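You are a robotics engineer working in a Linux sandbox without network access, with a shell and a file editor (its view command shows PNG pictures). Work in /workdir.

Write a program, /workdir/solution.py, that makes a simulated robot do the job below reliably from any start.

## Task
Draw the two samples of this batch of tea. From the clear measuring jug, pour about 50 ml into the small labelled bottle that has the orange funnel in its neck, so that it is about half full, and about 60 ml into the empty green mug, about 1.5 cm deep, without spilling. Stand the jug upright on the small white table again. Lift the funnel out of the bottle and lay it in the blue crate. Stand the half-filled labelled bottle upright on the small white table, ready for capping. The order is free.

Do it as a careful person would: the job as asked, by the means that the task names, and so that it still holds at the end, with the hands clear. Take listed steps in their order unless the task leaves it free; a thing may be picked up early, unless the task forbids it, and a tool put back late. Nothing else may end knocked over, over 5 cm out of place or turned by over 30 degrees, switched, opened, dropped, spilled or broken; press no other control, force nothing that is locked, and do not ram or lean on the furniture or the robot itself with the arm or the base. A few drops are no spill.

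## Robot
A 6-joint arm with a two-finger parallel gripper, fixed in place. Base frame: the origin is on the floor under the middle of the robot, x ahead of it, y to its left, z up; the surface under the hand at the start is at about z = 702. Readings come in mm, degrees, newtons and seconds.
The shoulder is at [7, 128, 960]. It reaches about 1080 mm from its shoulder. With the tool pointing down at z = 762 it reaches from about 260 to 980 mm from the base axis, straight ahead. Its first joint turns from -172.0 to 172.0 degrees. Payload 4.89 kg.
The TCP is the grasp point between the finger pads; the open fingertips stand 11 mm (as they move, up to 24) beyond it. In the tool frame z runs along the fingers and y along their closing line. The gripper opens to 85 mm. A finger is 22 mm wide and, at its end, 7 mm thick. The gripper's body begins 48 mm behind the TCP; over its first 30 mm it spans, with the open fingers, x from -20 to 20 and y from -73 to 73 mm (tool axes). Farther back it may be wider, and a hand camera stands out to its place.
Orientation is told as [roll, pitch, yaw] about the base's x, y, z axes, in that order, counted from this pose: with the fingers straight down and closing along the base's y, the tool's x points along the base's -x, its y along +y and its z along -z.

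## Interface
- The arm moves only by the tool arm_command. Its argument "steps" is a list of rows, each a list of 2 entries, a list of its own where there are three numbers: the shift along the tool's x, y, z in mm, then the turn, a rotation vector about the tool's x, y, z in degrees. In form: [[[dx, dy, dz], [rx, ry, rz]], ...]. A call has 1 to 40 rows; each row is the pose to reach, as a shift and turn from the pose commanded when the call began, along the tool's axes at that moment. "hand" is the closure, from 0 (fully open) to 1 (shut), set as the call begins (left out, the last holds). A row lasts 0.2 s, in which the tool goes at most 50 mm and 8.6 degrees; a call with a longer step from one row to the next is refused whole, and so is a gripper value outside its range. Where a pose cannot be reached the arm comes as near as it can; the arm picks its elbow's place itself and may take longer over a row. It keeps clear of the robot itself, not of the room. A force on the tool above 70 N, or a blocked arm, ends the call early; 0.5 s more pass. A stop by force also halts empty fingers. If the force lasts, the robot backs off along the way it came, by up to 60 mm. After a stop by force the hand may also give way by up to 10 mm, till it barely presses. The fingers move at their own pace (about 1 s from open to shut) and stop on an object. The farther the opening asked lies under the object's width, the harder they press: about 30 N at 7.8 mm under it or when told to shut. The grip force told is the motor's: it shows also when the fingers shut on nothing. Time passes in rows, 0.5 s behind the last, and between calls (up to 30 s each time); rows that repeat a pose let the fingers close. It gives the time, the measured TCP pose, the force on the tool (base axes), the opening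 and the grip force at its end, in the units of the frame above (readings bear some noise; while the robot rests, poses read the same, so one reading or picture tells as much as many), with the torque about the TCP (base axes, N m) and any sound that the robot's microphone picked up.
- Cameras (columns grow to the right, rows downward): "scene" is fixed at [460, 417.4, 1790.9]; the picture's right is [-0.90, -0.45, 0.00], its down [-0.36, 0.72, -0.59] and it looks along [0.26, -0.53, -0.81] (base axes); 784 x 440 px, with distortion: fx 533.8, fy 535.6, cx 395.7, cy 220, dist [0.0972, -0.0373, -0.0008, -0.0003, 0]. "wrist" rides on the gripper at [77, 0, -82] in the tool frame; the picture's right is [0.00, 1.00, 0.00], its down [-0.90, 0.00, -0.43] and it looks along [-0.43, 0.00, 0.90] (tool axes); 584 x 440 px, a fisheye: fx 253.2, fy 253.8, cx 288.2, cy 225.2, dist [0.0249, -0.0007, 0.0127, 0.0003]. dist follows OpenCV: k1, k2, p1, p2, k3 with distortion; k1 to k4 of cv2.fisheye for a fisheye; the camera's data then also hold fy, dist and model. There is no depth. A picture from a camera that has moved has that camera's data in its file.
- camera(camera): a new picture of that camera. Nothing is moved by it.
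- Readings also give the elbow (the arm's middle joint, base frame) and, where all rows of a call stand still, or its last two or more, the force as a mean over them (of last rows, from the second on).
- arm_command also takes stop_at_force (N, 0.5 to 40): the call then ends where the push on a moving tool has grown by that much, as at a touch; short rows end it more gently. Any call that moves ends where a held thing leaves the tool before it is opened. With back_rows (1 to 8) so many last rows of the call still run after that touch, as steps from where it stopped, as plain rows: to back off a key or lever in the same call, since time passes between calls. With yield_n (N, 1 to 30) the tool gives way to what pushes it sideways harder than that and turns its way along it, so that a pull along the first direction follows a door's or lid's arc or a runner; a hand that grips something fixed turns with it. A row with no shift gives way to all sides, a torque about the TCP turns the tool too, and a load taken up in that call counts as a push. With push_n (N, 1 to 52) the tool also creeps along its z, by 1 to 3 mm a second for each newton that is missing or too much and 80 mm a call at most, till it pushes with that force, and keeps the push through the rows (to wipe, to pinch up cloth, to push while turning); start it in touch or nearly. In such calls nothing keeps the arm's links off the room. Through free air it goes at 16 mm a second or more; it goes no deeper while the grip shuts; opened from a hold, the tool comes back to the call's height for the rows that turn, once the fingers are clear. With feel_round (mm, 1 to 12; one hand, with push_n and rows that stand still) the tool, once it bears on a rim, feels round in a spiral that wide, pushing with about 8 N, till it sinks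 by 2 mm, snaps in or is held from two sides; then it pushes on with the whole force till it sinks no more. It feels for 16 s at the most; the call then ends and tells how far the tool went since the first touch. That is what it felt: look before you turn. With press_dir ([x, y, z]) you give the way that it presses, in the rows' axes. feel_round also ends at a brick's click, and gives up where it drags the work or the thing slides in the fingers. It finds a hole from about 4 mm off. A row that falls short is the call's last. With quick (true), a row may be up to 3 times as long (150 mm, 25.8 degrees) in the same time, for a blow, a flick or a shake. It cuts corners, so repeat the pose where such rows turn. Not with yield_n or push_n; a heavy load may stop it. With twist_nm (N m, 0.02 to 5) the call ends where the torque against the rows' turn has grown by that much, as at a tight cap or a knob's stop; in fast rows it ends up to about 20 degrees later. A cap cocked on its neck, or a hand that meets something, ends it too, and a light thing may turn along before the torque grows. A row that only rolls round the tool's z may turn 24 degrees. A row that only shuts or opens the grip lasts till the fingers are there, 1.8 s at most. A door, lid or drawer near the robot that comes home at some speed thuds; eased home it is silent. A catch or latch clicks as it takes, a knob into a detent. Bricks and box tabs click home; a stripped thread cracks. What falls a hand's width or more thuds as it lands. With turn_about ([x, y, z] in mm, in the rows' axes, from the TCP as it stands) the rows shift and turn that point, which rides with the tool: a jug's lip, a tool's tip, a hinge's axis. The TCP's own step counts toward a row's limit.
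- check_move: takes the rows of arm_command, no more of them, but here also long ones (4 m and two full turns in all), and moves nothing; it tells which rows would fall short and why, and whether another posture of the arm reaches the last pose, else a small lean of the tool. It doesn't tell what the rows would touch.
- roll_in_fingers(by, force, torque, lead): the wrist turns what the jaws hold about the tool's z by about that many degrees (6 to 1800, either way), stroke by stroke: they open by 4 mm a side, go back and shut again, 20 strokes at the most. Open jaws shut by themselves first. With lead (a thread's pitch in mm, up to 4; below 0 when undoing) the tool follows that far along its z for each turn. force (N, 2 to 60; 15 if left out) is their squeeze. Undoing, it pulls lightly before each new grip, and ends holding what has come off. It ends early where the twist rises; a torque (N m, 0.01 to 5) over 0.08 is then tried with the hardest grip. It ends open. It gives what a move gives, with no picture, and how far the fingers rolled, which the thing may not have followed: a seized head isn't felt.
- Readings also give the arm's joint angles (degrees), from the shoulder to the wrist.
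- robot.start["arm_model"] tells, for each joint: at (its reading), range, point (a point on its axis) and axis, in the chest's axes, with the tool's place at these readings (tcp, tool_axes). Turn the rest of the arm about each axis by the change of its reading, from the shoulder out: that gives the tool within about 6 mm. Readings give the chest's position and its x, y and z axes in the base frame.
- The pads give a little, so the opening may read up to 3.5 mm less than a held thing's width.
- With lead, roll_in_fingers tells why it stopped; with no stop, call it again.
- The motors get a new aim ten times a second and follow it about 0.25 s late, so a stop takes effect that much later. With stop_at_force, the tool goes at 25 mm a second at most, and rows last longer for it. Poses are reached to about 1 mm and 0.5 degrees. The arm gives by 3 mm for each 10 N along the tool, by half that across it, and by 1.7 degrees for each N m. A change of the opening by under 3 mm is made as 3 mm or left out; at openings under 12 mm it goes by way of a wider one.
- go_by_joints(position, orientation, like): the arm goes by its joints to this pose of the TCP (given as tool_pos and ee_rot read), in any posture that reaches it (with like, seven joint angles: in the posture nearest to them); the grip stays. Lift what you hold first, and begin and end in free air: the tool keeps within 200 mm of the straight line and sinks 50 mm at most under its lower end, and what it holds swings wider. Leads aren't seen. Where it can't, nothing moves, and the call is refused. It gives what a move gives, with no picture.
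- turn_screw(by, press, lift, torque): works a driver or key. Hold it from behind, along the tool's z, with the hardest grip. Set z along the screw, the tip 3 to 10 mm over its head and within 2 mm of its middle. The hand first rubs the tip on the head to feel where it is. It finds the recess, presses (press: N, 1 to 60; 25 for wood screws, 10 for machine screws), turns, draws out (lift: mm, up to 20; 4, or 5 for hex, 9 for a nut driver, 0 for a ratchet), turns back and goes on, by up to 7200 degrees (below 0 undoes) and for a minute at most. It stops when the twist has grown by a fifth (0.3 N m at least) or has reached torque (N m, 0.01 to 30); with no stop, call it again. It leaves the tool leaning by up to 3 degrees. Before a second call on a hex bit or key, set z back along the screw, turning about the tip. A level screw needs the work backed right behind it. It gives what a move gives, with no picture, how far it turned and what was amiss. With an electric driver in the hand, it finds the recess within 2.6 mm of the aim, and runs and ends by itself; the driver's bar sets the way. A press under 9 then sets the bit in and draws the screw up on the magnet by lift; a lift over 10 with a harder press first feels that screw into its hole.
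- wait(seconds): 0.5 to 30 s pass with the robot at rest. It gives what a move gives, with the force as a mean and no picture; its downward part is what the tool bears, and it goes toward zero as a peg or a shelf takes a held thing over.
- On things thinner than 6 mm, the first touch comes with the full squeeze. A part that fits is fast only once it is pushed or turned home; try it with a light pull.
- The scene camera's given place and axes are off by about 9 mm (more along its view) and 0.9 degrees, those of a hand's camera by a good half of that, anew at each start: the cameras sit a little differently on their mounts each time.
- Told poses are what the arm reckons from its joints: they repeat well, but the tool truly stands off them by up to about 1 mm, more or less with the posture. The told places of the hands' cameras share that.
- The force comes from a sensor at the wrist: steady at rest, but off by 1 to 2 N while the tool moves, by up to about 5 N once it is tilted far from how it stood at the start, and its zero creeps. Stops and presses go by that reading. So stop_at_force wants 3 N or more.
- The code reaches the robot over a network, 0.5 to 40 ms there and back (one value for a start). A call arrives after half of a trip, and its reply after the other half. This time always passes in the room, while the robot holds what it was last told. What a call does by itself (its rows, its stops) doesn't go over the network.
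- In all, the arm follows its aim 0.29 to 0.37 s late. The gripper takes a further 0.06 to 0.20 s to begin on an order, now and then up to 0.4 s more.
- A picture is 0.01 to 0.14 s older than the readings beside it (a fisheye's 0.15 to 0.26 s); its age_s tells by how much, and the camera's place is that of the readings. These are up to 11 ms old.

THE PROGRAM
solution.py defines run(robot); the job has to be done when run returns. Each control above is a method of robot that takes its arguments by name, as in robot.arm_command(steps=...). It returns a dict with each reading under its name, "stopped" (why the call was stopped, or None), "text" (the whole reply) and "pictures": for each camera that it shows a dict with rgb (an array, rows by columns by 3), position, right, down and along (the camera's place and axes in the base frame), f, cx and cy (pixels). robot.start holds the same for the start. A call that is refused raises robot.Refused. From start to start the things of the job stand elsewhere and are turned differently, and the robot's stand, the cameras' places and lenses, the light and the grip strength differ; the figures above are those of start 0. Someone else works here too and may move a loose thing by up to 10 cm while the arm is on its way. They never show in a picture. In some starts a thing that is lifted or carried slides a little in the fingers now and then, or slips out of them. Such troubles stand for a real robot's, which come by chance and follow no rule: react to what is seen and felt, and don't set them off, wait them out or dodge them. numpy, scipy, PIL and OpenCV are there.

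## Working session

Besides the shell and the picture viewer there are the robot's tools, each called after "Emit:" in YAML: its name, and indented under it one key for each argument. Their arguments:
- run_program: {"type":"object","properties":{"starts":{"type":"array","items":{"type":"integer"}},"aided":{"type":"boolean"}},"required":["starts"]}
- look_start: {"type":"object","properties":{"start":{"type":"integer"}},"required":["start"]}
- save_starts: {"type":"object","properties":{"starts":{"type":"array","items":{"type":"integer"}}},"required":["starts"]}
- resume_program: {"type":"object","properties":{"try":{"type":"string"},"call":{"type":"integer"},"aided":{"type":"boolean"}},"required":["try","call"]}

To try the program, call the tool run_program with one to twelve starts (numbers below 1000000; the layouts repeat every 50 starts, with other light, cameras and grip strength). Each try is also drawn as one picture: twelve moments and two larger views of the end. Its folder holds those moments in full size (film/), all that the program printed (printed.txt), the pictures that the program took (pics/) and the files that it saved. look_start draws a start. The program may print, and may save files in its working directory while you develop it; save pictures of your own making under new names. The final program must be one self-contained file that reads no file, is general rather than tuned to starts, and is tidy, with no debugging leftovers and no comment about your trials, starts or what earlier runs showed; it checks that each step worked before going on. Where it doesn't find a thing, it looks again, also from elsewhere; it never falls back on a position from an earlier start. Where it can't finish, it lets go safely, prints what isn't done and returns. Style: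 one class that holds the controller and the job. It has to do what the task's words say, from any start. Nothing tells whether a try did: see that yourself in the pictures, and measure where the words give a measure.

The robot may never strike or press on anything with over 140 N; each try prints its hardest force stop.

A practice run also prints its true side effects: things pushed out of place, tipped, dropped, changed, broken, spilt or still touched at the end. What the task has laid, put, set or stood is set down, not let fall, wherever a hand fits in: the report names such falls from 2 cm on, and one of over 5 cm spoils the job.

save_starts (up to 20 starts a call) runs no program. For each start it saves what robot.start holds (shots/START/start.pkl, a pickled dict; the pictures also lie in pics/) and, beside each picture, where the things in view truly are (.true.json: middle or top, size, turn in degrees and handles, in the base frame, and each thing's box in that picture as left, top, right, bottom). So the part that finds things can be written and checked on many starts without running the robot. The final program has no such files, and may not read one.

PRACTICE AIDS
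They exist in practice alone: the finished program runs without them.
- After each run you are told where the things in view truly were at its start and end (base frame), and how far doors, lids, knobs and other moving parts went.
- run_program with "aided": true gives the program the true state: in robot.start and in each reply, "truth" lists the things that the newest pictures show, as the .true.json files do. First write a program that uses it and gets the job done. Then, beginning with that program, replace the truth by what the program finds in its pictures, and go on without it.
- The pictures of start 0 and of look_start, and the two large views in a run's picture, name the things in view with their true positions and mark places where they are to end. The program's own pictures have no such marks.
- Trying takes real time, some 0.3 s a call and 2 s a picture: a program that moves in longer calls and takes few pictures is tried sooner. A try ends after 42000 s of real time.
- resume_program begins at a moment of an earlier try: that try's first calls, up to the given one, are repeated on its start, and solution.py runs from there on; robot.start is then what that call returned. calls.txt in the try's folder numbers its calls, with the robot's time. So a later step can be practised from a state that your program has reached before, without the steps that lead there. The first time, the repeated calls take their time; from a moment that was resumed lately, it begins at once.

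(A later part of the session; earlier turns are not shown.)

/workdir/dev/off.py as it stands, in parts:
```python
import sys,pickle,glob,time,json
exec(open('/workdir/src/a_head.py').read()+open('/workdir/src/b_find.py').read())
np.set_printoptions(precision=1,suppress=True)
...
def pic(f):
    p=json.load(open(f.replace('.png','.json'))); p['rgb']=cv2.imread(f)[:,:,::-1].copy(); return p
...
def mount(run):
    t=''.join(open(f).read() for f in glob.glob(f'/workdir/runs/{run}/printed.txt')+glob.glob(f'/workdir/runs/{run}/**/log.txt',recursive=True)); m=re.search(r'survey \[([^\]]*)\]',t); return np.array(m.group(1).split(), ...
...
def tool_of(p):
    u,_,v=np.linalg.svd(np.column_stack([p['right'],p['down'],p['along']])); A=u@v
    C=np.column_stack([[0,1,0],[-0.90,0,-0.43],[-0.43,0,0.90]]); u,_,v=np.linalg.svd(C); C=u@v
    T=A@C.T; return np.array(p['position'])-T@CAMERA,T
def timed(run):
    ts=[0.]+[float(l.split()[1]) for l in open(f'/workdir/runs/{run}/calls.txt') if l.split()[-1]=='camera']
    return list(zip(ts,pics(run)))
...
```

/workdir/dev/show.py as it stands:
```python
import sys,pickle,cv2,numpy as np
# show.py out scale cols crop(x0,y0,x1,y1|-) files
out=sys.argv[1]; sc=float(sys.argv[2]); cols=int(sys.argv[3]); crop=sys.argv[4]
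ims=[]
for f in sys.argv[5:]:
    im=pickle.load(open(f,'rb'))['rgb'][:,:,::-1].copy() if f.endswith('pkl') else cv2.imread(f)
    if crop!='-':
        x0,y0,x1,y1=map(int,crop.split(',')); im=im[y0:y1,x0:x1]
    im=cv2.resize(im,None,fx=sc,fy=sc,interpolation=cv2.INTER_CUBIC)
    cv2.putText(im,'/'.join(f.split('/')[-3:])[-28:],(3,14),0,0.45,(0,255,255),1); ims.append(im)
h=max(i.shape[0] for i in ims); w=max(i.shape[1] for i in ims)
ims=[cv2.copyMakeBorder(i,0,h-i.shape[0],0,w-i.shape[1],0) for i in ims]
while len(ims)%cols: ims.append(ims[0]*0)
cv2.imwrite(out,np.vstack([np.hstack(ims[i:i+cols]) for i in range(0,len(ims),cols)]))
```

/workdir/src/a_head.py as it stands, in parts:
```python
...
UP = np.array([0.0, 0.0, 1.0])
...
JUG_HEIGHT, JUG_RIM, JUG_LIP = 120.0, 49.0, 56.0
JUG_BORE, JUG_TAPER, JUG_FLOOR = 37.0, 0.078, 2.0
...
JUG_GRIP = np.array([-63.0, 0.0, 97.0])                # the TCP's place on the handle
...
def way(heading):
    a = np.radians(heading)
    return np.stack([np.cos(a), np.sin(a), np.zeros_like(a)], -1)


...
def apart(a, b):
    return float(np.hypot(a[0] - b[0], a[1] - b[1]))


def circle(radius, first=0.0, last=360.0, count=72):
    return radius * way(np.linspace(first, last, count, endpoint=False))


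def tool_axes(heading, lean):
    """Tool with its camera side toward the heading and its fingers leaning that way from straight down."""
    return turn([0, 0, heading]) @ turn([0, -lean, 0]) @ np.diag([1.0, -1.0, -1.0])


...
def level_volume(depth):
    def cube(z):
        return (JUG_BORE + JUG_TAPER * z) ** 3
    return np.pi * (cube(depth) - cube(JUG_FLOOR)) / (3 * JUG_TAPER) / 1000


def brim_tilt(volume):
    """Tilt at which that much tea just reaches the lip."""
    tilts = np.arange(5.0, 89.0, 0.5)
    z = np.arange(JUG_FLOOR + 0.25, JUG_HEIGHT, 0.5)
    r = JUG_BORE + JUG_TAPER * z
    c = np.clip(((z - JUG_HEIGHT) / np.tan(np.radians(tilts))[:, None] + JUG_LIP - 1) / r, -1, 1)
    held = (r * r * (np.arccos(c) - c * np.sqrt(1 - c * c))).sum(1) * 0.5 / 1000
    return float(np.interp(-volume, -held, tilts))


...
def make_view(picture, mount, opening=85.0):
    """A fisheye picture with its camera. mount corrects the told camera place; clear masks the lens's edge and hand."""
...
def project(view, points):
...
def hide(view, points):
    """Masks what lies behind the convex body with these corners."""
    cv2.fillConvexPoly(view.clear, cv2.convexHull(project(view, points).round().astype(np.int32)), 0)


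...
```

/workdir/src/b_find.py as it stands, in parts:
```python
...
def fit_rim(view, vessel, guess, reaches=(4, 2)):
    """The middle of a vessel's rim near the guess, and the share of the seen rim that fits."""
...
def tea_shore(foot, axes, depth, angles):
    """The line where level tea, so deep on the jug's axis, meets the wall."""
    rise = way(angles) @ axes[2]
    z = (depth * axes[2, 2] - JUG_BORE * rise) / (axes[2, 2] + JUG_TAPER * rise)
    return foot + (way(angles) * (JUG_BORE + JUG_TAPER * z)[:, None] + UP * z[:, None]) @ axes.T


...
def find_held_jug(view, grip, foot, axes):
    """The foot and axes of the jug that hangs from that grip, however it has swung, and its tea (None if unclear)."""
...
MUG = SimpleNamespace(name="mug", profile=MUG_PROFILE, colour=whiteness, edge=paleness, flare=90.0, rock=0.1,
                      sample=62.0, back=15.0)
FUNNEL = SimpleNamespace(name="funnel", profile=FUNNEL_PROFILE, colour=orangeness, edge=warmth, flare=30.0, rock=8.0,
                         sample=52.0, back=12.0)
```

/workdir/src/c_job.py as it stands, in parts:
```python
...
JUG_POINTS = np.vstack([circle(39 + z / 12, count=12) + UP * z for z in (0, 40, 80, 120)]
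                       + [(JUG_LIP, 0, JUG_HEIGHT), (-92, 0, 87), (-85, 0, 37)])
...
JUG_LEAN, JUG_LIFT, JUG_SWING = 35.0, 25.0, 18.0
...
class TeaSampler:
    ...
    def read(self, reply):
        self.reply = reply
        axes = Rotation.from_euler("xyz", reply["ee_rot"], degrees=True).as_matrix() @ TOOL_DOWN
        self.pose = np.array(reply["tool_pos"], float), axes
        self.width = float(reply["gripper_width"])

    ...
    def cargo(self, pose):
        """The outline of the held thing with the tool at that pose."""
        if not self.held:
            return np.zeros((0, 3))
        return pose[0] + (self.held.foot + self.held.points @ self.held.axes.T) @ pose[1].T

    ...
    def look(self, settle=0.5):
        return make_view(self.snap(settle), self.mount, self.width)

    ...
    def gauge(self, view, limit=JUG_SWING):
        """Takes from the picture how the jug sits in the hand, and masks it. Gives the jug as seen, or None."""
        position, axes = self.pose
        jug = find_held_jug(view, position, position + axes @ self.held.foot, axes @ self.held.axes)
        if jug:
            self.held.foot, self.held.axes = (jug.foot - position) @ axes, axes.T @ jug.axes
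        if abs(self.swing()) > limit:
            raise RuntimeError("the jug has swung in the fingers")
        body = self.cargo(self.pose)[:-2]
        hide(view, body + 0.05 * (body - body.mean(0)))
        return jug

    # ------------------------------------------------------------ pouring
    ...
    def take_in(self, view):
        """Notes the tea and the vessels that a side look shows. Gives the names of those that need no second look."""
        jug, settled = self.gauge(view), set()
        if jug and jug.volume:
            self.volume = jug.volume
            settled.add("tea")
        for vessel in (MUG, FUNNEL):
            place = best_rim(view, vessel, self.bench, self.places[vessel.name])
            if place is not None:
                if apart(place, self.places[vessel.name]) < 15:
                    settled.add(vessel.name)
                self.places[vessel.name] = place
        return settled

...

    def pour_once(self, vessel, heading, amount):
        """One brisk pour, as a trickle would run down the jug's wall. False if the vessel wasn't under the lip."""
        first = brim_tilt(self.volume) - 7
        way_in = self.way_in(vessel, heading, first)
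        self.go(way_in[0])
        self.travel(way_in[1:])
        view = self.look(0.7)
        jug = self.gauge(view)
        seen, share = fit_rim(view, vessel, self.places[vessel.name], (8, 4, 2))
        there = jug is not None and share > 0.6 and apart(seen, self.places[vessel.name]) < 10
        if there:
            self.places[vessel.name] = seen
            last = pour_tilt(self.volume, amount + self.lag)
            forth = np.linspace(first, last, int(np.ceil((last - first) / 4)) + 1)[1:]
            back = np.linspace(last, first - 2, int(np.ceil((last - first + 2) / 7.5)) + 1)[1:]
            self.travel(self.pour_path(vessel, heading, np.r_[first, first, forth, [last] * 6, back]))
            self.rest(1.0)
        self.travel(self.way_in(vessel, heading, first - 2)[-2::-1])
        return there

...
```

View /tmp/a.png

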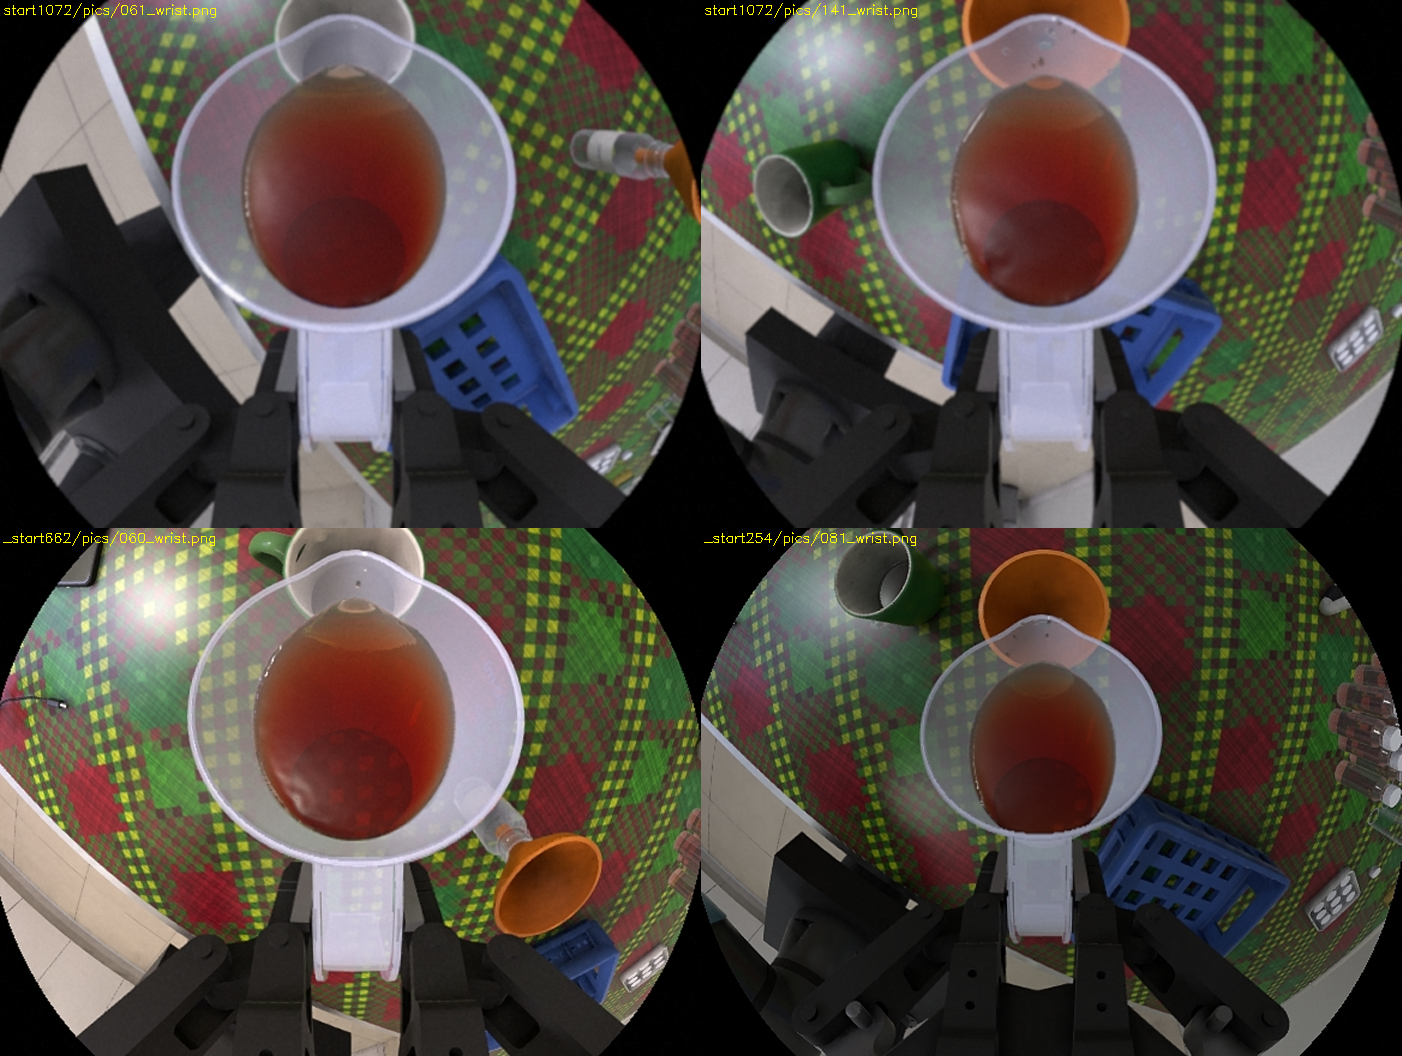

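```bash
cd /workdir && cat > dev/t_prepour.py <<'EOF'
exec(open('/workdir/dev/off.py').read()); exec(open('/workdir/src/c_job.py').read())
import os
res=[]
for d in sorted(glob.glob('/workdir/runs/02[78]_*')):
    run=os.path.basename(d); m=mount(run); tp=timed(run); places={}; n=0
    for l in open(d+'/log.txt'):
        w=l.split()
        if w[1]=='sight':
            a,b=[np.array(x.split(),float) for x in re.findall(r'\[([^\]]*)\]',l)]; places={'mug':np.r_[a,702+95],'funnel':np.r_[b,702+151]}
        if w[1]=='rim' and n<(9 if '1072' in run else 2):
            n+=1
            V=MUG if w[2]=='mug' else FUNNEL
            f=min(tp,key=lambda p:abs(p[0]-float(w[0])))[1]; p=pic(f); pos,T=tool_of(p)
            axes=T@tool_axes(0,JUG_LEAN).T; foot=pos-axes@JUG_GRIP
            jug=find_held_jug(make_view(p,m,22),pos,foot,axes)
            out=[]
            for k in (48,36,24,0):
                view=make_view(p,m,22)
                if k:
                    body=jug.foot+JUG_POINTS[:k+(k==48)]@jug.axes.T; hide(view,body+0.05*(body-body.mean(0)))
                seen,share=fit_rim(view,V,places[V.name],(8,4,2))
                wrong=[fit_rim(view,V,places[V.name]+way(h)*r,(8,4,2)) for h in range(0,360,45) for r in (18,30,50)]
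                bad=max([s for (x,s),(h,r) in zip(wrong,[(h,r) for h in range(0,360,45) for r in (18,30,50)]) if apart(x,places[V.name]+way(h)*r)<10]+[0])
                out.append(f'{(seen-places[V.name])[:2]} {share:.2f} ({bad:.2f})')
            print(run,f'{m[2]:.0f}',V.name,' | '.join(out),flush=True)
EOF
python3 dev/t_prepour.py
```

```text
027_start17 1 mug [ 0.2 -0.9] 1.00 (0.43) | [ 0.  -0.7] 0.80 (0.32) | [ 0.1 -0.7] 0.74 (0.32) | [ 0.1 -0.7] 0.74 (0.32)
027_start17 1 funnel [ 1.  -0.9] 1.00 (0.29) | [ 1.  -0.9] 0.86 (0.26) | [ 1.  -0.9] 0.86 (0.26) | [ 1.  -0.9] 0.86 (0.26)
027_start2 0 mug [ 1.  -0.1] 1.00 (0.36) | [1.1 0. ] 0.74 (0.33) | [1.1 0. ] 0.74 (0.33) | [1.1 0. ] 0.74 (0.33)
027_start2 0 funnel [0.1 0.1] 0.96 (0.36) | [0.3 0.4] 0.82 (0.36) | [0.3 0.4] 0.82 (0.36) | [0.3 0.4] 0.82 (0.36)
027_start25 3 mug [ 1.8 -1.4] 1.00 (0.39) | [ 1.6 -1.4] 0.71 (0.33) | [ 1.6 -1.4] 0.71 (0.29) | [ 1.6 -1.4] 0.71 (0.29)
027_start25 3 funnel [1.  0.1] 1.00 (0.32) | [0.9 0.4] 0.81 (0.31) | [0.9 0.4] 0.81 (0.31) | [0.9 0.4] 0.81 (0.31)
027_start27 9 mug [ 0.5 -1.6] 1.00 (0.27) | [ 0.8 -1.3] 0.78 (0.38) | [ 0.8 -1.3] 0.75 (0.27) | [ 0.8 -1.3] 0.75 (0.27)
027_start27 9 funnel [ 0.9 -0. ] 1.00 (0.36) | [0.9 0.1] 0.81 (0.32) | [0.9 0.1] 0.81 (0.32) | [0.9 0.1] 0.81 (0.32)
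027_start31 1 mug [ 0.5 -0.2] 1.00 (0.48) | [ 0.6 -0.3] 0.75 (0.34) | [ 0.6 -0.3] 0.75 (0.34) | [ 0.6 -0.3] 0.75 (0.34)
027_start31 1 funnel [ 0.  -1.6] 1.00 (0.38) | [ 0.3 -1.5] 0.82 (0.35) | [ 0.3 -1.5] 0.82 (0.35) | [ 0.3 -1.5] 0.82 (0.35)
027_start32 6 mug [ 0.1 -0.4] 1.00 (0.34) | [ 0.  -0.1] 0.73 (0.36) | [ 0.  -0.1] 0.73 (0.36) | [ 0.  -0.1] 0.73 (0.36)
027_start32 6 funnel [-0.7 -1.6] 1.00 (0.42) | [-0.5 -1.6] 0.80 (0.29) | [-0.5 -1.6] 0.80 (0.29) | [-0.5 -1.6] 0.80 (0.29)
027_start34 -4 mug [-0.5 -0.8] 1.00 (0.40) | [-0.4 -0.6] 0.79 (0.34) | [-0.4 -0.6] 0.75 (0.34) | [-0.4 -0.6] 0.75 (0.34)
027_start34 -4 funnel [-0.4 -1.3] 1.00 (0.38) | [-0.3 -1.2] 0.88 (0.31) | [-0.3 -1.2] 0.88 (0.31) | [-0.3 -1.2] 0.88 (0.31)
027_start35 -10 mug [1.7 0.4] 1.00 (0.37) | [1.8 0.6] 0.80 (0.33) | [1.8 0.6] 0.79 (0.33) | [1.8 0.6] 0.79 (0.33)
027_start35 -10 funnel [-0.6 -1.5] 1.00 (0.39) | [-0.5 -1.5] 0.85 (0.34) | [-0.5 -1.5] 0.85 (0.32) | [-0.5 -1.5] 0.85 (0.32)
027_start37 5 mug [ 0.3 -0.6] 1.00 (0.46) | [ 0.2 -0.7] 0.75 (0.31) | [ 0.2 -0.7] 0.75 (0.31) | [ 0.2 -0.7] 0.75 (0.31)
027_start37 5 funnel [-0.2 -0.7] 1.00 (0.42) | [ 0.1 -0.6] 0.80 (0.42) | [ 0.1 -0.6] 0.80 (0.42) | [ 0.1 -0.6] 0.80 (0.42)
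027_start38 0 mug [0.5 0.2] 1.00 (0.38) | [ 0.3 -0.1] 0.75 (0.33) | [ 0.3 -0.1] 0.75 (0.33) | [ 0.3 -0.1] 0.75 (0.33)
027_start38 0 funnel [-1.7 -1. ] 1.00 (0.38) | [-1.6 -1. ] 0.80 (0.26) | [-1.6 -1. ] 0.80 (0.25) | [-1.6 -1. ] 0.80 (0.25)
027_start39 1 mug [ 0.2 -1.5] 1.00 (0.36) | [ 0.2 -1.3] 0.79 (0.38) | [ 0.2 -1.3] 0.79 (0.38) | [ 0.2 -1.3] 0.79 (0.38)
027_start39 1 funnel [-0.6 -0.7] 1.00 (0.35) | [-0.5 -0.6] 0.85 (0.31) | [-0.5 -0.6] 0.85 (0.30) | [-0.5 -0.6] 0.85 (0.30)
027_start9 -2 mug [-0.6 -0.8] 1.00 (0.33) | [-0.5 -0.8] 0.77 (0.32) | [-0.5 -0.8] 0.77 (0.32) | [-0.5 -0.8] 0.77 (0.32)
027_start9 -2 funnel [-1. -1.] 1.00 (0.36) | [-0.8 -0.8] 0.83 (0.32) | [-0.8 -0.8] 0.83 (0.32) | [-0.8 -0.8] 0.83 (0.32)
028_start1072 19 mug [0. 0.] 0.00 (0.47) | [0.6 0.2] 0.70 (0.29) | [0.6 0.2] 0.69 (0.29) | [0.6 0.2] 0.69 (0.29)
028_start1072 19 mug [0. 0.] 0.00 (0.58) | [0.2 0.6] 0.69 (0.39) | [0.2 0.6] 0.69 (0.39) | [0.2 0.6] 0.69 (0.39)
028_start1072 19 mug [0. 0.] 0.00 (0.38) | [-0.3  0.1] 0.73 (0.40) | [-0.3  0.1] 0.66 (0.31) | [-0.3  0.1] 0.66 (0.31)
028_start1072 19 mug [0. 0.] 0.00 (0.54) | [-0.1  0.1] 0.67 (0.35) | [-0.1  0.1] 0.67 (0.29) | [-0.1  0.1] 0.67 (0.29)
028_start1072 19 mug [ 0.9 -0.2] 1.00 (0.32) | [ 0.7 -0.4] 0.67 (0.32) | [ 0.7 -0.4] 0.64 (0.32) | [ 0.7 -0.4] 0.64 (0.32)
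028_start1072 19 funnel [0. 0.] 0.00 (0.56) | [-1.1 -1.5] 0.73 (0.26) | [-1.1 -1.5] 0.71 (0.26) | [-1.1 -1.5] 0.71 (0.26)
028_start1072 19 funnel [0. 0.] 0.00 (0.42) | [-0.2  0.5] 0.73 (0.33) | [-0.2  0.5] 0.73 (0.33) | [-0.2  0.5] 0.73 (0.33)
028_start1072 19 funnel [0. 0.] 0.00 (0.48) | [ 0.1 -0.2] 0.78 (0.33) | [ 0.1 -0.2] 0.78 (0.33) | [ 0.1 -0.2] 0.78 (0.33)
028_start1072 19 funnel [0. 0.] 0.00 (0.53) | [-0.   0.5] 0.74 (0.27) | [-0.   0.5] 0.74 (0.27) | [-0.   0.5] 0.74 (0.27)
028_start1174 -10 mug [0.6 1.1] 1.00 (0.29) | [0.5 1.1] 0.82 (0.26) | [0.5 1.1] 0.82 (0.29) | [0.5 1.1] 0.82 (0.29)
028_start1174 -10 funnel [ 0.  -1.2] 1.00 (0.32) | [-0.  -1.1] 0.84 (0.29) | [-0.  -1.1] 0.84 (0.29) | [-0.  -1.1] 0.84 (0.29)
028_start1276 -0 mug [-0.7  0.2] 1.00 (0.44) | [-0.8  0.1] 0.82 (0.34) | [-0.8  0.1] 0.82 (0.34) | [-0.8  0.1] 0.82 (0.34)
028_start1276 -0 funnel [-0.4 -0.7] 1.00 (0.43) | [-0.4 -0.8] 0.87 (0.43) | [-0.4 -0.8] 0.87 (0.43) | [-0.4 -0.8] 0.87 (0.43)
028_start153 2 mug [ 0.6 -0. ] 1.00 (0.35) | [ 0.5 -0.1] 0.72 (0.40) | [ 0.5 -0.1] 0.72 (0.28) | [ 0.5 -0.1] 0.72 (0.31)
028_start153 2 funnel [-0.3 -0.5] 1.00 (0.60) | [ 0.  -0.4] 0.81 (0.36) | [ 0.  -0.4] 0.81 (0.36) | [ 0.  -0.4] 0.81 (0.36)
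028_start254 -15 mug [ 0.9 -1.2] 1.00 (0.28) | [ 0.9 -1.1] 0.83 (0.26) | [ 0.9 -1.1] 0.83 (0.26) | [ 0.9 -1.1] 0.83 (0.26)
028_start254 -15 funnel [-0.3 -0.7] 1.00 (0.32) | [-0.3 -0.7] 0.88 (0.29) | [-0.3 -0.7] 0.88 (0.28) | [-0.3 -0.7] 0.88 (0.28)
028_start356 -4 mug [-0.1  2.5] 1.00 (0.35) | [-0.2  2.5] 0.78 (0.38) | [-0.2  2.5] 0.78 (0.38) | [-0.2  2.5] 0.78 (0.38)
028_start356 -4 funnel [-0.9  1.2] 0.95 (0.33) | [-0.7  1.4] 0.84 (0.35) | [-0.7  1.4] 0.84 (0.35) | [-0.7  1.4] 0.84 (0.35)
028_start458 -4 mug [-0.4 -0.2] 1.00 (0.28) | [0.  0.1] 0.73 (0.30) | [0.  0.1] 0.73 (0.28) | [0.  0.1] 0.73 (0.28)
028_start458 -4 funnel [-0.6 -0.8] 1.00 (0.54) | [-0.3 -0.6] 0.78 (0.41) | [-0.3 -0.6] 0.78 (0.41) | [-0.3 -0.6] 0.78 (0.41)
028_start560 1 mug [ 1.3 -0.2] 1.00 (0.37) | [ 1.4 -0.1] 0.72 (0.37) | [ 1.4 -0.1] 0.72 (0.37) | [ 1.4 -0.1] 0.72 (0.37)
028_start560 1 funnel [ 0.4 -1.3] 1.00 (0.52) | [ 0.6 -1.2] 0.81 (0.31) | [ 0.6 -1.2] 0.81 (0.31) | [ 0.6 -1.2] 0.81 (0.31)
028_start662 16 mug [0.4 0. ] 1.00 (0.57) | [0.5 0. ] 0.70 (0.44) | [0.5 0. ] 0.70 (0.44) | [0.5 0. ] 0.70 (0.44)
028_start662 16 funnel [ 0.1 -0.9] 1.00 (0.50) | [ 0.2 -0.9] 0.77 (0.30) | [ 0.2 -0.9] 0.77 (0.26) | [ 0.2 -0.9] 0.77 (0.26)
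028_start764 4 mug [0.3 0.3] 1.00 (0.42) | [0.3 0.5] 0.71 (0.47) | [0.3 0.5] 0.71 (0.47) | [0.3 0.5] 0.71 (0.47)
028_start764 4 funnel [-0.3 -0.4] 1.00 (0.60) | [-0.2 -0.3] 0.78 (0.38) | [-0.2 -0.3] 0.78 (0.38) | [-0.2 -0.3] 0.78 (0.38)
028_start868 5 mug [ 1.2 -0.5] 1.00 (0.42) | [ 1.2 -0.5] 0.80 (0.45) | [ 1.2 -0.5] 0.76 (0.45) | [ 1.2 -0.5] 0.76 (0.45)
028_start868 5 funnel [-0.3 -1.8] 1.00 (0.42) | [-0.3 -1.8] 0.84 (0.36) | [-0.3 -1.8] 0.80 (0.36) | [-0.3 -1.8] 0.80 (0.36)
028_start970 -8 mug [-0.2  1. ] 1.00 (0.38) | [-0.  1.] 0.76 (0.26) | [-0.  1.] 0.76 (0.26) | [-0.  1.] 0.76 (0.26)
028_start970 -8 funnel [-0.5 -0.1] 0.96 (0.35) | [-0.6  0.1] 0.82 (0.34) | [-0.6  0.1] 0.82 (0.34) | [-0.6  0.1] 0.82 (0.34)
```

```bash
cd /workdir && python3 - <<'EOF'
s=open('dev/t_prepour.py').read()
s=s.replace("for k in (48,36,24,0):","for k in (0,10,14,18):")
s=s.replace("body=jug.foot+JUG_POINTS[:k+(k==48)]@jug.axes.T; hide(view,body+0.05*(body-body.mean(0)))",
"body=jug.foot+(np.vstack([circle(JUG_RIM-1),(JUG_LIP-1,0,0)])+UP*JUG_HEIGHT)@jug.axes.T; cv2.drawContours(view.clear,[cv2.convexHull(project(view,body).round().astype(np.int32))],0,0,k)")
s=s.replace("'/workdir/runs/02[78]_*'","'/workdir/runs/028_*'")
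open('dev/t_prepour.py','w').write(s)
EOF
python3 dev/t_prepour.py
```

```text
028_start1072 19 mug [0.6 0.2] 0.69 (0.29) | [0.6 0.2] 0.64 (0.34) | [0.6 0.2] 0.64 (0.50) | [0.6 0.2] 0.61 (0.48)
028_start1072 19 mug [0.2 0.6] 0.69 (0.39) | [0.2 0.6] 0.64 (0.37) | [0.2 0.6] 0.64 (0.36) | [0.2 0.6] 0.61 (0.40)
028_start1072 19 mug [-0.3  0.1] 0.66 (0.31) | [-0.3  0.1] 0.64 (0.38) | [-0.3  0.1] 0.63 (0.35) | [-0.2  0.1] 0.62 (0.36)
028_start1072 19 mug [-0.1  0.1] 0.67 (0.29) | [-0.1  0.1] 0.64 (0.31) | [-0.1  0.1] 0.64 (0.33) | [-0.1  0.1] 0.61 (0.30)
028_start1072 19 mug [ 0.7 -0.4] 0.64 (0.32) | [ 0.7 -0.4] 0.65 (0.38) | [ 0.7 -0.4] 0.62 (0.50) | [ 0.7 -0.4] 0.62 (0.29)
028_start1072 19 funnel [-1.1 -1.5] 0.71 (0.26) | [-1.1 -1.5] 0.69 (0.33) | [-1.1 -1.6] 0.67 (0.29) | [-1.1 -1.6] 0.69 (0.28)
028_start1072 19 funnel [-0.2  0.5] 0.73 (0.33) | [-0.2  0.5] 0.70 (0.33) | [-0.2  0.5] 0.69 (0.32) | [-0.2  0.5] 0.69 (0.28)
028_start1072 19 funnel [ 0.1 -0.2] 0.78 (0.33) | [ 0.1 -0.2] 0.75 (0.50) | [ 0.1 -0.2] 0.75 (0.43) | [ 0.1 -0.2] 0.72 (0.55)
028_start1072 19 funnel [-0.   0.5] 0.74 (0.27) | [-0.   0.5] 0.71 (0.36) | [-0.   0.5] 0.69 (0.34) | [0.  0.5] 0.69 (0.42)
028_start1174 -10 mug [0.5 1.1] 0.82 (0.29) | [0.5 1.1] 0.82 (0.32) | [0.5 1.1] 0.82 (0.31) | [0.5 1.1] 0.81 (0.34)
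028_start1174 -10 funnel [-0.  -1.1] 0.84 (0.29) | [ 0.  -1.1] 0.83 (0.28) | [ 0.  -1.1] 0.83 (0.29) | [ 0.  -1.1] 0.82 (0.27)
028_start1276 -0 mug [-0.8  0.1] 0.82 (0.34) | [-0.8  0.1] 0.80 (0.43) | [-0.8  0.1] 0.80 (0.44) | [-0.8  0.1] 0.79 (0.40)
028_start1276 -0 funnel [-0.4 -0.8] 0.87 (0.43) | [-0.4 -0.8] 0.86 (0.43) | [-0.4 -0.8] 0.86 (0.43) | [-0.4 -0.8] 0.85 (0.43)
028_start153 2 mug [ 0.5 -0.1] 0.72 (0.31) | [ 0.5 -0.1] 0.72 (0.31) | [ 0.5 -0.1] 0.70 (0.24) | [ 0.5 -0.1] 0.69 (0.35)
028_start153 2 funnel [ 0.  -0.4] 0.81 (0.36) | [ 0.  -0.4] 0.79 (0.43) | [ 0.  -0.4] 0.78 (0.42) | [-0.  -0.4] 0.78 (0.38)
028_start254 -15 mug [ 0.9 -1.1] 0.83 (0.26) | [ 0.9 -1.1] 0.84 (0.26) | [ 0.9 -1.1] 0.82 (0.26) | [ 1.  -1.1] 0.83 (0.28)
028_start254 -15 funnel [-0.3 -0.7] 0.88 (0.28) | [-0.3 -0.7] 0.86 (0.28) | [-0.3 -0.7] 0.86 (0.28) | [-0.3 -0.7] 0.85 (0.28)
028_start356 -4 mug [-0.2  2.5] 0.78 (0.38) | [-0.1  2.5] 0.77 (0.34) | [-0.1  2.5] 0.76 (0.31) | [-0.1  2.5] 0.76 (0.42)
028_start356 -4 funnel [-0.7  1.4] 0.84 (0.35) | [-0.8  1.4] 0.80 (0.32) | [-0.8  1.4] 0.79 (0.30) | [-0.8  1.4] 0.78 (0.36)
028_start458 -4 mug [0.  0.1] 0.73 (0.28) | [0.  0.2] 0.69 (0.31) | [0.  0.2] 0.69 (0.29) | [0.1 0.2] 0.68 (0.32)
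028_start458 -4 funnel [-0.3 -0.6] 0.78 (0.41) | [-0.3 -0.6] 0.77 (0.43) | [-0.3 -0.6] 0.77 (0.40) | [-0.3 -0.6] 0.76 (0.44)
028_start560 1 mug [ 1.4 -0.1] 0.72 (0.37) | [ 1.4 -0.1] 0.74 (0.32) | [ 1.4 -0.1] 0.72 (0.30) | [ 1.4 -0.1] 0.72 (0.35)
028_start560 1 funnel [ 0.6 -1.2] 0.81 (0.31) | [ 0.6 -1.2] 0.82 (0.31) | [ 0.6 -1.2] 0.81 (0.31) | [ 0.6 -1.2] 0.80 (0.48)
028_start662 16 mug [0.5 0. ] 0.70 (0.44) | [0.5 0. ] 0.69 (0.44) | [0.5 0. ] 0.67 (0.50) | [0.5 0. ] 0.67 (0.50)
028_start662 16 funnel [ 0.2 -0.9] 0.77 (0.26) | [ 0.2 -0.9] 0.74 (0.41) | [ 0.2 -0.9] 0.73 (0.32) | [ 0.2 -0.9] 0.72 (0.38)
028_start764 4 mug [0.3 0.5] 0.71 (0.47) | [0.4 0.5] 0.68 (0.47) | [0.4 0.5] 0.67 (0.47) | [0.4 0.5] 0.65 (0.44)
028_start764 4 funnel [-0.2 -0.3] 0.78 (0.38) | [-0.2 -0.3] 0.76 (0.68) | [-0.2 -0.4] 0.74 (0.53) | [-0.2 -0.3] 0.73 (0.56)
028_start868 5 mug [ 1.2 -0.5] 0.76 (0.45) | [ 1.2 -0.5] 0.76 (0.43) | [ 1.2 -0.5] 0.75 (0.47) | [ 1.2 -0.5] 0.74 (0.46)
028_start868 5 funnel [-0.3 -1.8] 0.80 (0.36) | [-0.3 -1.8] 0.78 (0.40) | [-0.3 -1.8] 0.78 (0.30) | [-0.3 -1.8] 0.77 (0.39)
028_start970 -8 mug [-0.  1.] 0.76 (0.26) | [-0.  1.] 0.77 (0.28) | [-0.  1.] 0.76 (0.34) | [-0.  1.] 0.75 (0.29)
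028_start970 -8 funnel [-0.6  0.1] 0.82 (0.34) | [-0.6  0. ] 0.81 (0.41) | [-0.6  0.1] 0.80 (0.37) | [-0.6  0. ] 0.79 (0.28)
```

```bash
cd /workdir && python3 - <<'EOF'
s=open('dev/t_prepour.py').read()
s=s.replace("for k in (0,10,14,18):","for k in (0,1,4):")
s=s.replace("body=jug.foot+(np.vstack([circle(JUG_RIM-1),(JUG_LIP-1,0,0)])+UP*JUG_HEIGHT)@jug.axes.T; cv2.drawContours(view.clear,[cv2.convexHull(project(view,body).round().astype(np.int32))],0,0,k)",
"zs=np.arange(2.,120); depth=np.interp(vol,level_volume(zs),zs); hide(view,tea_shore(jug.foot,jug.axes,depth+k-1,np.arange(0.,360,5)))")
s=s.replace("if w[1]=='sight':\n","if w[1]=='sight':\n            vol=float(w[3])\n")
s=s.replace("'/workdir/runs/028_*'","'/workdir/runs/028_*[0246]'")
open('dev/t_prepour.py','w').write(s)
EOF
python3 dev/t_prepour.py
```

```text
028_start1072 19 mug [0.6 0.2] 0.69 (0.29) | [0.6 0.1] 1.00 (0.30) | [0.6 0.2] 1.00 (0.26)
028_start1072 19 mug [0.2 0.6] 0.69 (0.39) | [0.2 0.6] 1.00 (0.53) | [0.2 0.7] 1.00 (0.53)
028_start1072 19 mug [-0.3  0.1] 0.66 (0.31) | [-0.2  0.1] 0.97 (0.45) | [-0.2  0.1] 0.97 (0.51)
028_start1072 19 mug [-0.1  0.1] 0.67 (0.29) | [-0.2 -0. ] 0.97 (0.45) | [-0.2 -0.1] 0.96 (0.50)
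028_start1072 19 mug [ 0.7 -0.4] 0.64 (0.32) | [ 0.7 -0.4] 0.94 (0.32) | [ 0.7 -0.4] 0.93 (0.42)
028_start1072 19 funnel [-1.1 -1.5] 0.71 (0.26) | [-1.2 -1.6] 1.00 (0.24) | [-1.2 -1.6] 0.96 (0.29)
028_start1072 19 funnel [-0.2  0.5] 0.73 (0.33) | [-0.2  0.5] 0.97 (0.33) | [-0.2  0.5] 0.96 (0.33)
028_start1072 19 funnel [ 0.1 -0.2] 0.78 (0.33) | [ 0.2 -0.2] 1.00 (0.33) | [ 0.1 -0.2] 1.00 (0.33)
028_start1072 19 funnel [-0.   0.5] 0.74 (0.27) | [0.1 0.6] 1.00 (0.29) | [0.1 0.6] 1.00 (0.39)
028_start1174 -10 mug [0.5 1.1] 0.82 (0.29) | [0.5 1. ] 0.97 (0.34) | [0.5 1. ] 0.96 (0.38)
028_start1174 -10 funnel [-0.  -1.1] 0.84 (0.29) | [-0.  -1.2] 1.00 (0.29) | [-0.1 -1.2] 1.00 (0.35)
028_start1276 -0 mug [-0.8  0.1] 0.82 (0.34) | [-0.8  0.1] 0.98 (0.34) | [-0.8  0.1] 0.98 (0.34)
028_start1276 -0 funnel [-0.4 -0.8] 0.87 (0.43) | [-0.5 -0.8] 0.98 (0.43) | [-0.5 -0.8] 0.98 (0.43)
028_start254 -15 mug [ 0.9 -1.1] 0.83 (0.26) | [ 0.9 -1.1] 0.98 (0.26) | [ 0.9 -1.1] 0.98 (0.26)
028_start254 -15 funnel [-0.3 -0.7] 0.88 (0.28) | [-0.3 -0.7] 1.00 (0.33) | [-0.3 -0.7] 1.00 (0.29)
028_start356 -4 mug [-0.2  2.5] 0.78 (0.38) | [-0.2  2.5] 0.98 (0.32) | [-0.2  2.4] 0.98 (0.31)
028_start356 -4 funnel [-0.7  1.4] 0.84 (0.35) | [-0.7  1.4] 0.97 (0.35) | [-0.7  1.4] 0.97 (0.35)
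028_start560 1 mug [ 1.4 -0.1] 0.72 (0.37) | [ 1.4 -0.1] 0.95 (0.37) | [ 1.4 -0.1] 0.95 (0.37)
028_start560 1 funnel [ 0.6 -1.2] 0.81 (0.31) | [ 0.5 -1.3] 0.97 (0.31) | [ 0.5 -1.3] 0.97 (0.31)
028_start662 16 mug [0.5 0. ] 0.70 (0.44) | [0.5 0. ] 0.94 (0.44) | [0.4 0. ] 0.94 (0.45)
028_start662 16 funnel [ 0.2 -0.9] 0.77 (0.26) | [ 0.1 -0.9] 0.97 (0.31) | [ 0.1 -0.9] 0.97 (0.32)
028_start764 4 mug [0.3 0.5] 0.71 (0.47) | [0.3 0.4] 0.97 (0.47) | [0.3 0.4] 0.97 (0.47)
028_start764 4 funnel [-0.2 -0.3] 0.78 (0.38) | [-0.3 -0.4] 0.97 (0.38) | [-0.3 -0.4] 0.97 (0.38)
028_start970 -8 mug [-0.  1.] 0.76 (0.26) | [-0.1  1. ] 0.96 (0.23) | [-0.1  1. ] 0.96 (0.23)
028_start970 -8 funnel [-0.6  0.1] 0.82 (0.34) | [-0.6 -0.1] 0.98 (0.34) | [-0.5 -0.1] 0.97 (0.34)
```

```bash
cd /workdir && python3 - <<'EOF'
def sub(f,a,b):
    s=open(f).read(); assert s.count(a)==1,(f,a,s.count(a)); open(f,'w').write(s.replace(a,b))
sub('src/a_head.py','''def brim_tilt(volume):''','''def level_depth(volume):
    depths = np.arange(JUG_FLOOR, JUG_HEIGHT)
    return np.interp(volume, level_volume(depths), depths)


def brim_tilt(volume):''')
sub('src/c_job.py','''how the jug sits in the hand, and masks it. Gives''','''how the jug sits in the hand. Gives''')
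sub('src/c_job.py','''        body = self.cargo(self.pose)[:-2]
        hide(view, body + 0.05 * (body - body.mean(0)))
        return jug
''','''        return jug
''')
sub('src/c_job.py','''            settled.add("tea")
''','''            settled.add("tea")
        body = self.cargo(self.pose)[:-2]
        hide(view, body + 0.05 * (body - body.mean(0)))
''')
sub('src/c_job.py','''        view = self.look(0.7)
        jug = self.gauge(view)
        seen, share = fit_rim(view, vessel, self.places[vessel.name], (8, 4, 2))
        there = jug is not None and share > 0.6 and apart(seen, self.places[vessel.name]) < 10
        if there:
            self.places[vessel.name] = seen
''','''        there = self.is_under_lip(vessel)
        if there:
''')
sub('src/c_job.py','''    def pour_once(self''','''    def is_under_lip(self, vessel):
        """Whether the vessel's rim shows in its place, past the tipped jug and through its clear wall."""
        view = self.look(0.7)
        jug = self.gauge(view)
        if jug is None:
            return False
        hide(view, tea_shore(jug.foot, jug.axes, level_depth(self.volume), np.arange(0.0, 360.0, 5.0)))
        seen, share = fit_rim(view, vessel, self.places[vessel.name], (8, 4, 2))
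        if share < 0.65 or apart(seen, self.places[vessel.name]) > 10:
            return False
        self.places[vessel.name] = seen
        return True

    def pour_once(self''')
EOF
ls shots | head -50; ls shots/$(ls shots | head -1)/ shots/$(ls shots | head -1)/pics
```

```text
0
1
10
11
12
13
14
15
16
17
18
19
2
20
21
22
23
24
25
26
27
28
29
3
30
31
32
33
34
35
36
37
38
39
4
5
6
7
8
9
shots/0/:
pics
start.pkl

shots/0/pics:
000_scene.json
000_scene.png
000_scene.true.json
000_wrist.json
000_wrist.png
000_wrist.true.json
```

Emit:
save_starts:
  starts: [2000,2001,2002,2003,2004,2005,2006,2007,2008,2009,2010,2011,2012,2013,2014,2015,2016,2017,2018,2019]

```text
shots/2000: start.pkl, pics/000_scene.true.json, pics/000_wrist.true.json
shots/2001: start.pkl, pics/000_scene.true.json, pics/000_wrist.true.json
shots/2002: start.pkl, pics/000_scene.true.json, pics/000_wrist.true.json
shots/2003: start.pkl, pics/000_scene.true.json, pics/000_wrist.true.json
shots/2004: start.pkl, pics/000_scene.true.json, pics/000_wrist.true.json
shots/2005: start.pkl, pics/000_scene.true.json, pics/000_wrist.true.json
shots/2006: start.pkl, pics/000_scene.true.json, pics/000_wrist.true.json
shots/2007: start.pkl, pics/000_scene.true.json, pics/000_wrist.true.json
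shots/2008: start.pkl, pics/000_scene.true.json, pics/000_wrist.true.json
shots/2009: start.pkl, pics/000_scene.true.json, pics/000_wrist.true.json
shots/2010: start.pkl, pics/000_scene.true.json, pics/000_wrist.true.json
shots/2011: start.pkl, pics/000_scene.true.json, pics/000_wrist.true.json
shots/2012: start.pkl, pics/000_scene.true.json, pics/000_wrist.true.json
shots/2013: start.pkl, pics/000_scene.true.json, pics/000_wrist.true.json
shots/2014: start.pkl, pics/000_scene.true.json, pics/000_wrist.true.json
shots/2015: start.pkl, pics/000_scene.true.json, pics/000_wrist.true.json
shots/2016: start.pkl, pics/000_scene.true.json, pics/000_wrist.true.json
shots/2017: start.pkl, pics/000_scene.true.json, pics/000_wrist.true.json
shots/2018: start.pkl, pics/000_scene.true.json, pics/000_wrist.true.json
shots/2019: start.pkl, pics/000_scene.true.json, pics/000_wrist.true.json
```

```bash
cd /workdir; grep -n "is_under_lip" src/c_job.py; python3 dev/show.py /tmp/a.png 0.55 5 - shots/20{00..19}/pics/000_wrist.png
```

```text
431:    def is_under_lip(self, vessel):
450:        there = self.is_under_lip(vessel)
```

View /tmp/a.png

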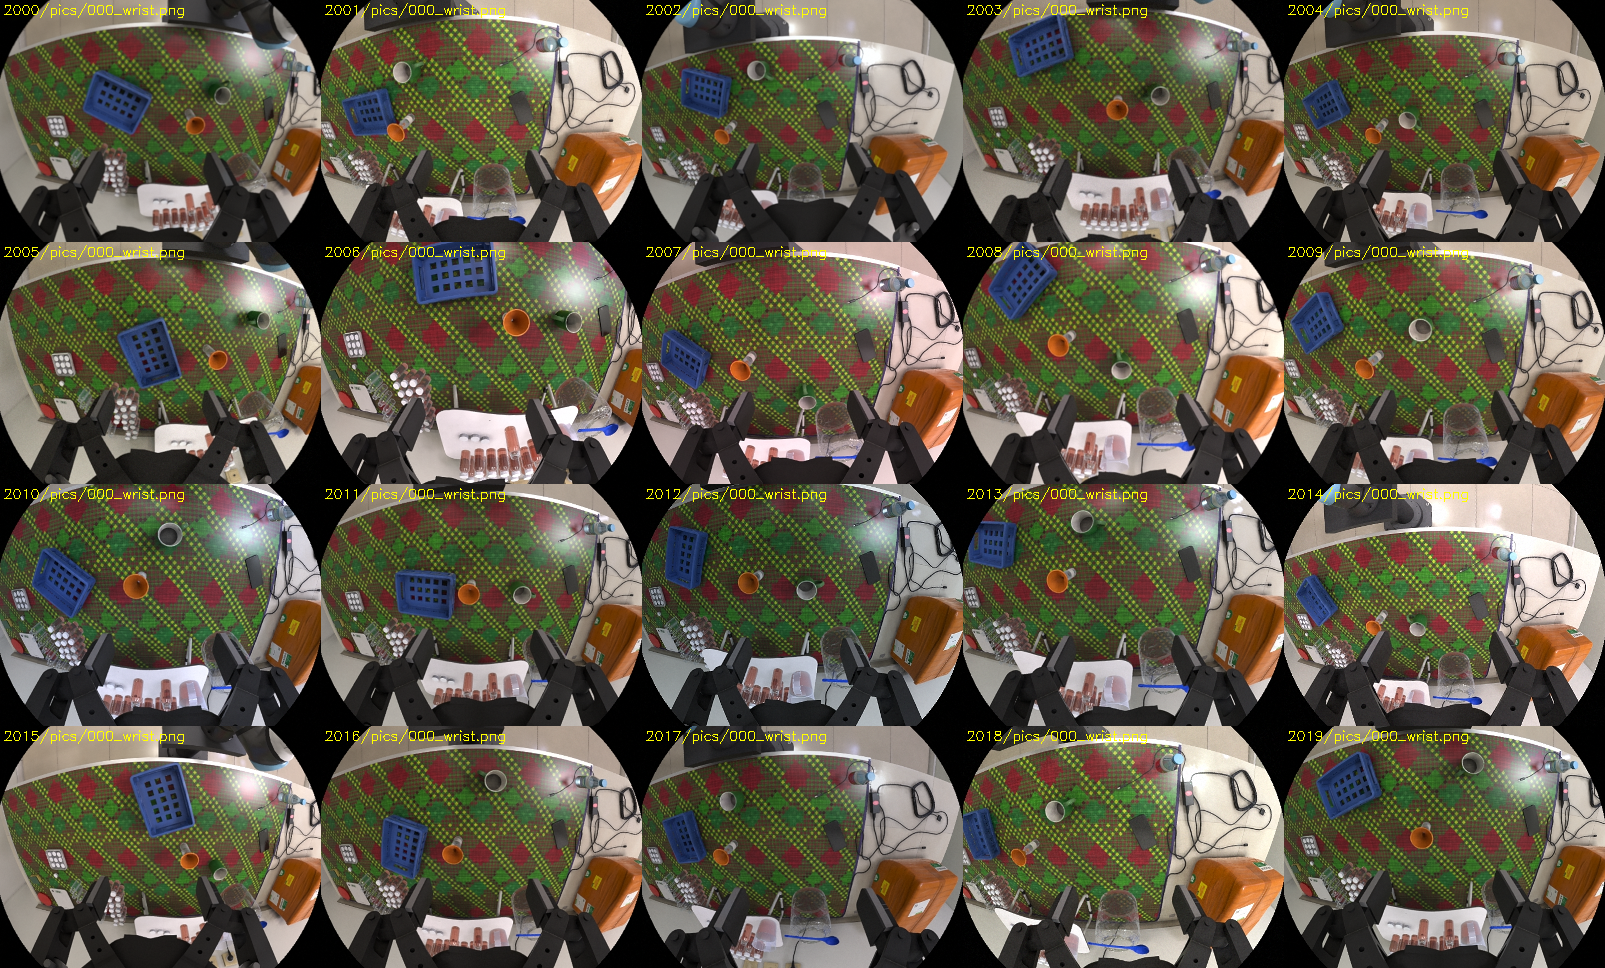

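Emit:
save_starts:
  starts: [2020,2021,2022,2023,2024,2025,2026,2027,2028,2029,2030,2031,2032,2033,2034,2035,2036,2037,2038,2039]

```text
shots/2020: start.pkl, pics/000_scene.true.json, pics/000_wrist.true.json
shots/2021: start.pkl, pics/000_scene.true.json, pics/000_wrist.true.json
shots/2022: start.pkl, pics/000_scene.true.json, pics/000_wrist.true.json
shots/2023: start.pkl, pics/000_scene.true.json, pics/000_wrist.true.json
shots/2024: start.pkl, pics/000_scene.true.json, pics/000_wrist.true.json
shots/2025: start.pkl, pics/000_scene.true.json, pics/000_wrist.true.json
shots/2026: start.pkl, pics/000_scene.true.json, pics/000_wrist.true.json
shots/2027: start.pkl, pics/000_scene.true.json, pics/000_wrist.true.json
shots/2028: start.pkl, pics/000_scene.true.json, pics/000_wrist.true.json
shots/2029: start.pkl, pics/000_scene.true.json, pics/000_wrist.true.json
shots/2030: start.pkl, pics/000_scene.true.json, pics/000_wrist.true.json
shots/2031: start.pkl, pics/000_scene.true.json, pics/000_wrist.true.json
shots/2032: start.pkl, pics/000_scene.true.json, pics/000_wrist.true.json
shots/2033: start.pkl, pics/000_scene.true.json, pics/000_wrist.true.json
shots/2034: start.pkl, pics/000_scene.true.json, pics/000_wrist.true.json
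shots/2035: start.pkl, pics/000_scene.true.json, pics/000_wrist.true.json
shots/2036: start.pkl, pics/000_scene.true.json, pics/000_wrist.true.json
shots/2037: start.pkl, pics/000_scene.true.json, pics/000_wrist.true.json
shots/2038: start.pkl, pics/000_scene.true.json, pics/000_wrist.true.json
shots/2039: start.pkl, pics/000_scene.true.json, pics/000_wrist.true.json
```

Emit:
save_starts:
  starts: [3000,3001,3002,3003,3004,3005,3006,3007,3008,3009,3010,3011,3012,3013,3014,3015,3016,3017,3018,3019]

```text
shots/3000: start.pkl, pics/000_scene.true.json, pics/000_wrist.true.json
shots/3001: start.pkl, pics/000_scene.true.json, pics/000_wrist.true.json
shots/3002: start.pkl, pics/000_scene.true.json, pics/000_wrist.true.json
shots/3003: start.pkl, pics/000_scene.true.json, pics/000_wrist.true.json
shots/3004: start.pkl, pics/000_scene.true.json, pics/000_wrist.true.json
shots/3005: start.pkl, pics/000_scene.true.json, pics/000_wrist.true.json
shots/3006: start.pkl, pics/000_scene.true.json, pics/000_wrist.true.json
shots/3007: start.pkl, pics/000_scene.true.json, pics/000_wrist.true.json
shots/3008: start.pkl, pics/000_scene.true.json, pics/000_wrist.true.json
shots/3009: start.pkl, pics/000_scene.true.json, pics/000_wrist.true.json
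shots/3010: start.pkl, pics/000_scene.true.json, pics/000_wrist.true.json
shots/3011: start.pkl, pics/000_scene.true.json, pics/000_wrist.true.json
shots/3012: start.pkl, pics/000_scene.true.json, pics/000_wrist.true.json
shots/3013: start.pkl, pics/000_scene.true.json, pics/000_wrist.true.json
shots/3014: start.pkl, pics/000_scene.true.json, pics/000_wrist.true.json
shots/3015: start.pkl, pics/000_scene.true.json, pics/000_wrist.true.json
shots/3016: start.pkl, pics/000_scene.true.json, pics/000_wrist.true.json
shots/3017: start.pkl, pics/000_scene.true.json, pics/000_wrist.true.json
shots/3018: start.pkl, pics/000_scene.true.json, pics/000_wrist.true.json
shots/3019: start.pkl, pics/000_scene.true.json, pics/000_wrist.true.json
```

Emit:
save_starts:
  starts: [3020,3021,3022,3023,3024,3025,3026,3027,3028,3029,3030,3031,3032,3033,3034,3035,3036,3037,3038,3039]

```text
shots/3020: start.pkl, pics/000_scene.true.json, pics/000_wrist.true.json
shots/3021: start.pkl, pics/000_scene.true.json, pics/000_wrist.true.json
shots/3022: start.pkl, pics/000_scene.true.json, pics/000_wrist.true.json
shots/3023: start.pkl, pics/000_scene.true.json, pics/000_wrist.true.json
shots/3024: start.pkl, pics/000_scene.true.json, pics/000_wrist.true.json
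shots/3025: start.pkl, pics/000_scene.true.json, pics/000_wrist.true.json
shots/3026: start.pkl, pics/000_scene.true.json, pics/000_wrist.true.json
shots/3027: start.pkl, pics/000_scene.true.json, pics/000_wrist.true.json
shots/3028: start.pkl, pics/000_scene.true.json, pics/000_wrist.true.json
shots/3029: start.pkl, pics/000_scene.true.json, pics/000_wrist.true.json
shots/3030: start.pkl, pics/000_scene.true.json, pics/000_wrist.true.json
shots/3031: start.pkl, pics/000_scene.true.json, pics/000_wrist.true.json
shots/3032: start.pkl, pics/000_scene.true.json, pics/000_wrist.true.json
shots/3033: start.pkl, pics/000_scene.true.json, pics/000_wrist.true.json
shots/3034: start.pkl, pics/000_scene.true.json, pics/000_wrist.true.json
shots/3035: start.pkl, pics/000_scene.true.json, pics/000_wrist.true.json
shots/3036: start.pkl, pics/000_scene.true.json, pics/000_wrist.true.json
shots/3037: start.pkl, pics/000_scene.true.json, pics/000_wrist.true.json
shots/3038: start.pkl, pics/000_scene.true.json, pics/000_wrist.true.json
shots/3039: start.pkl, pics/000_scene.true.json, pics/000_wrist.true.json
```

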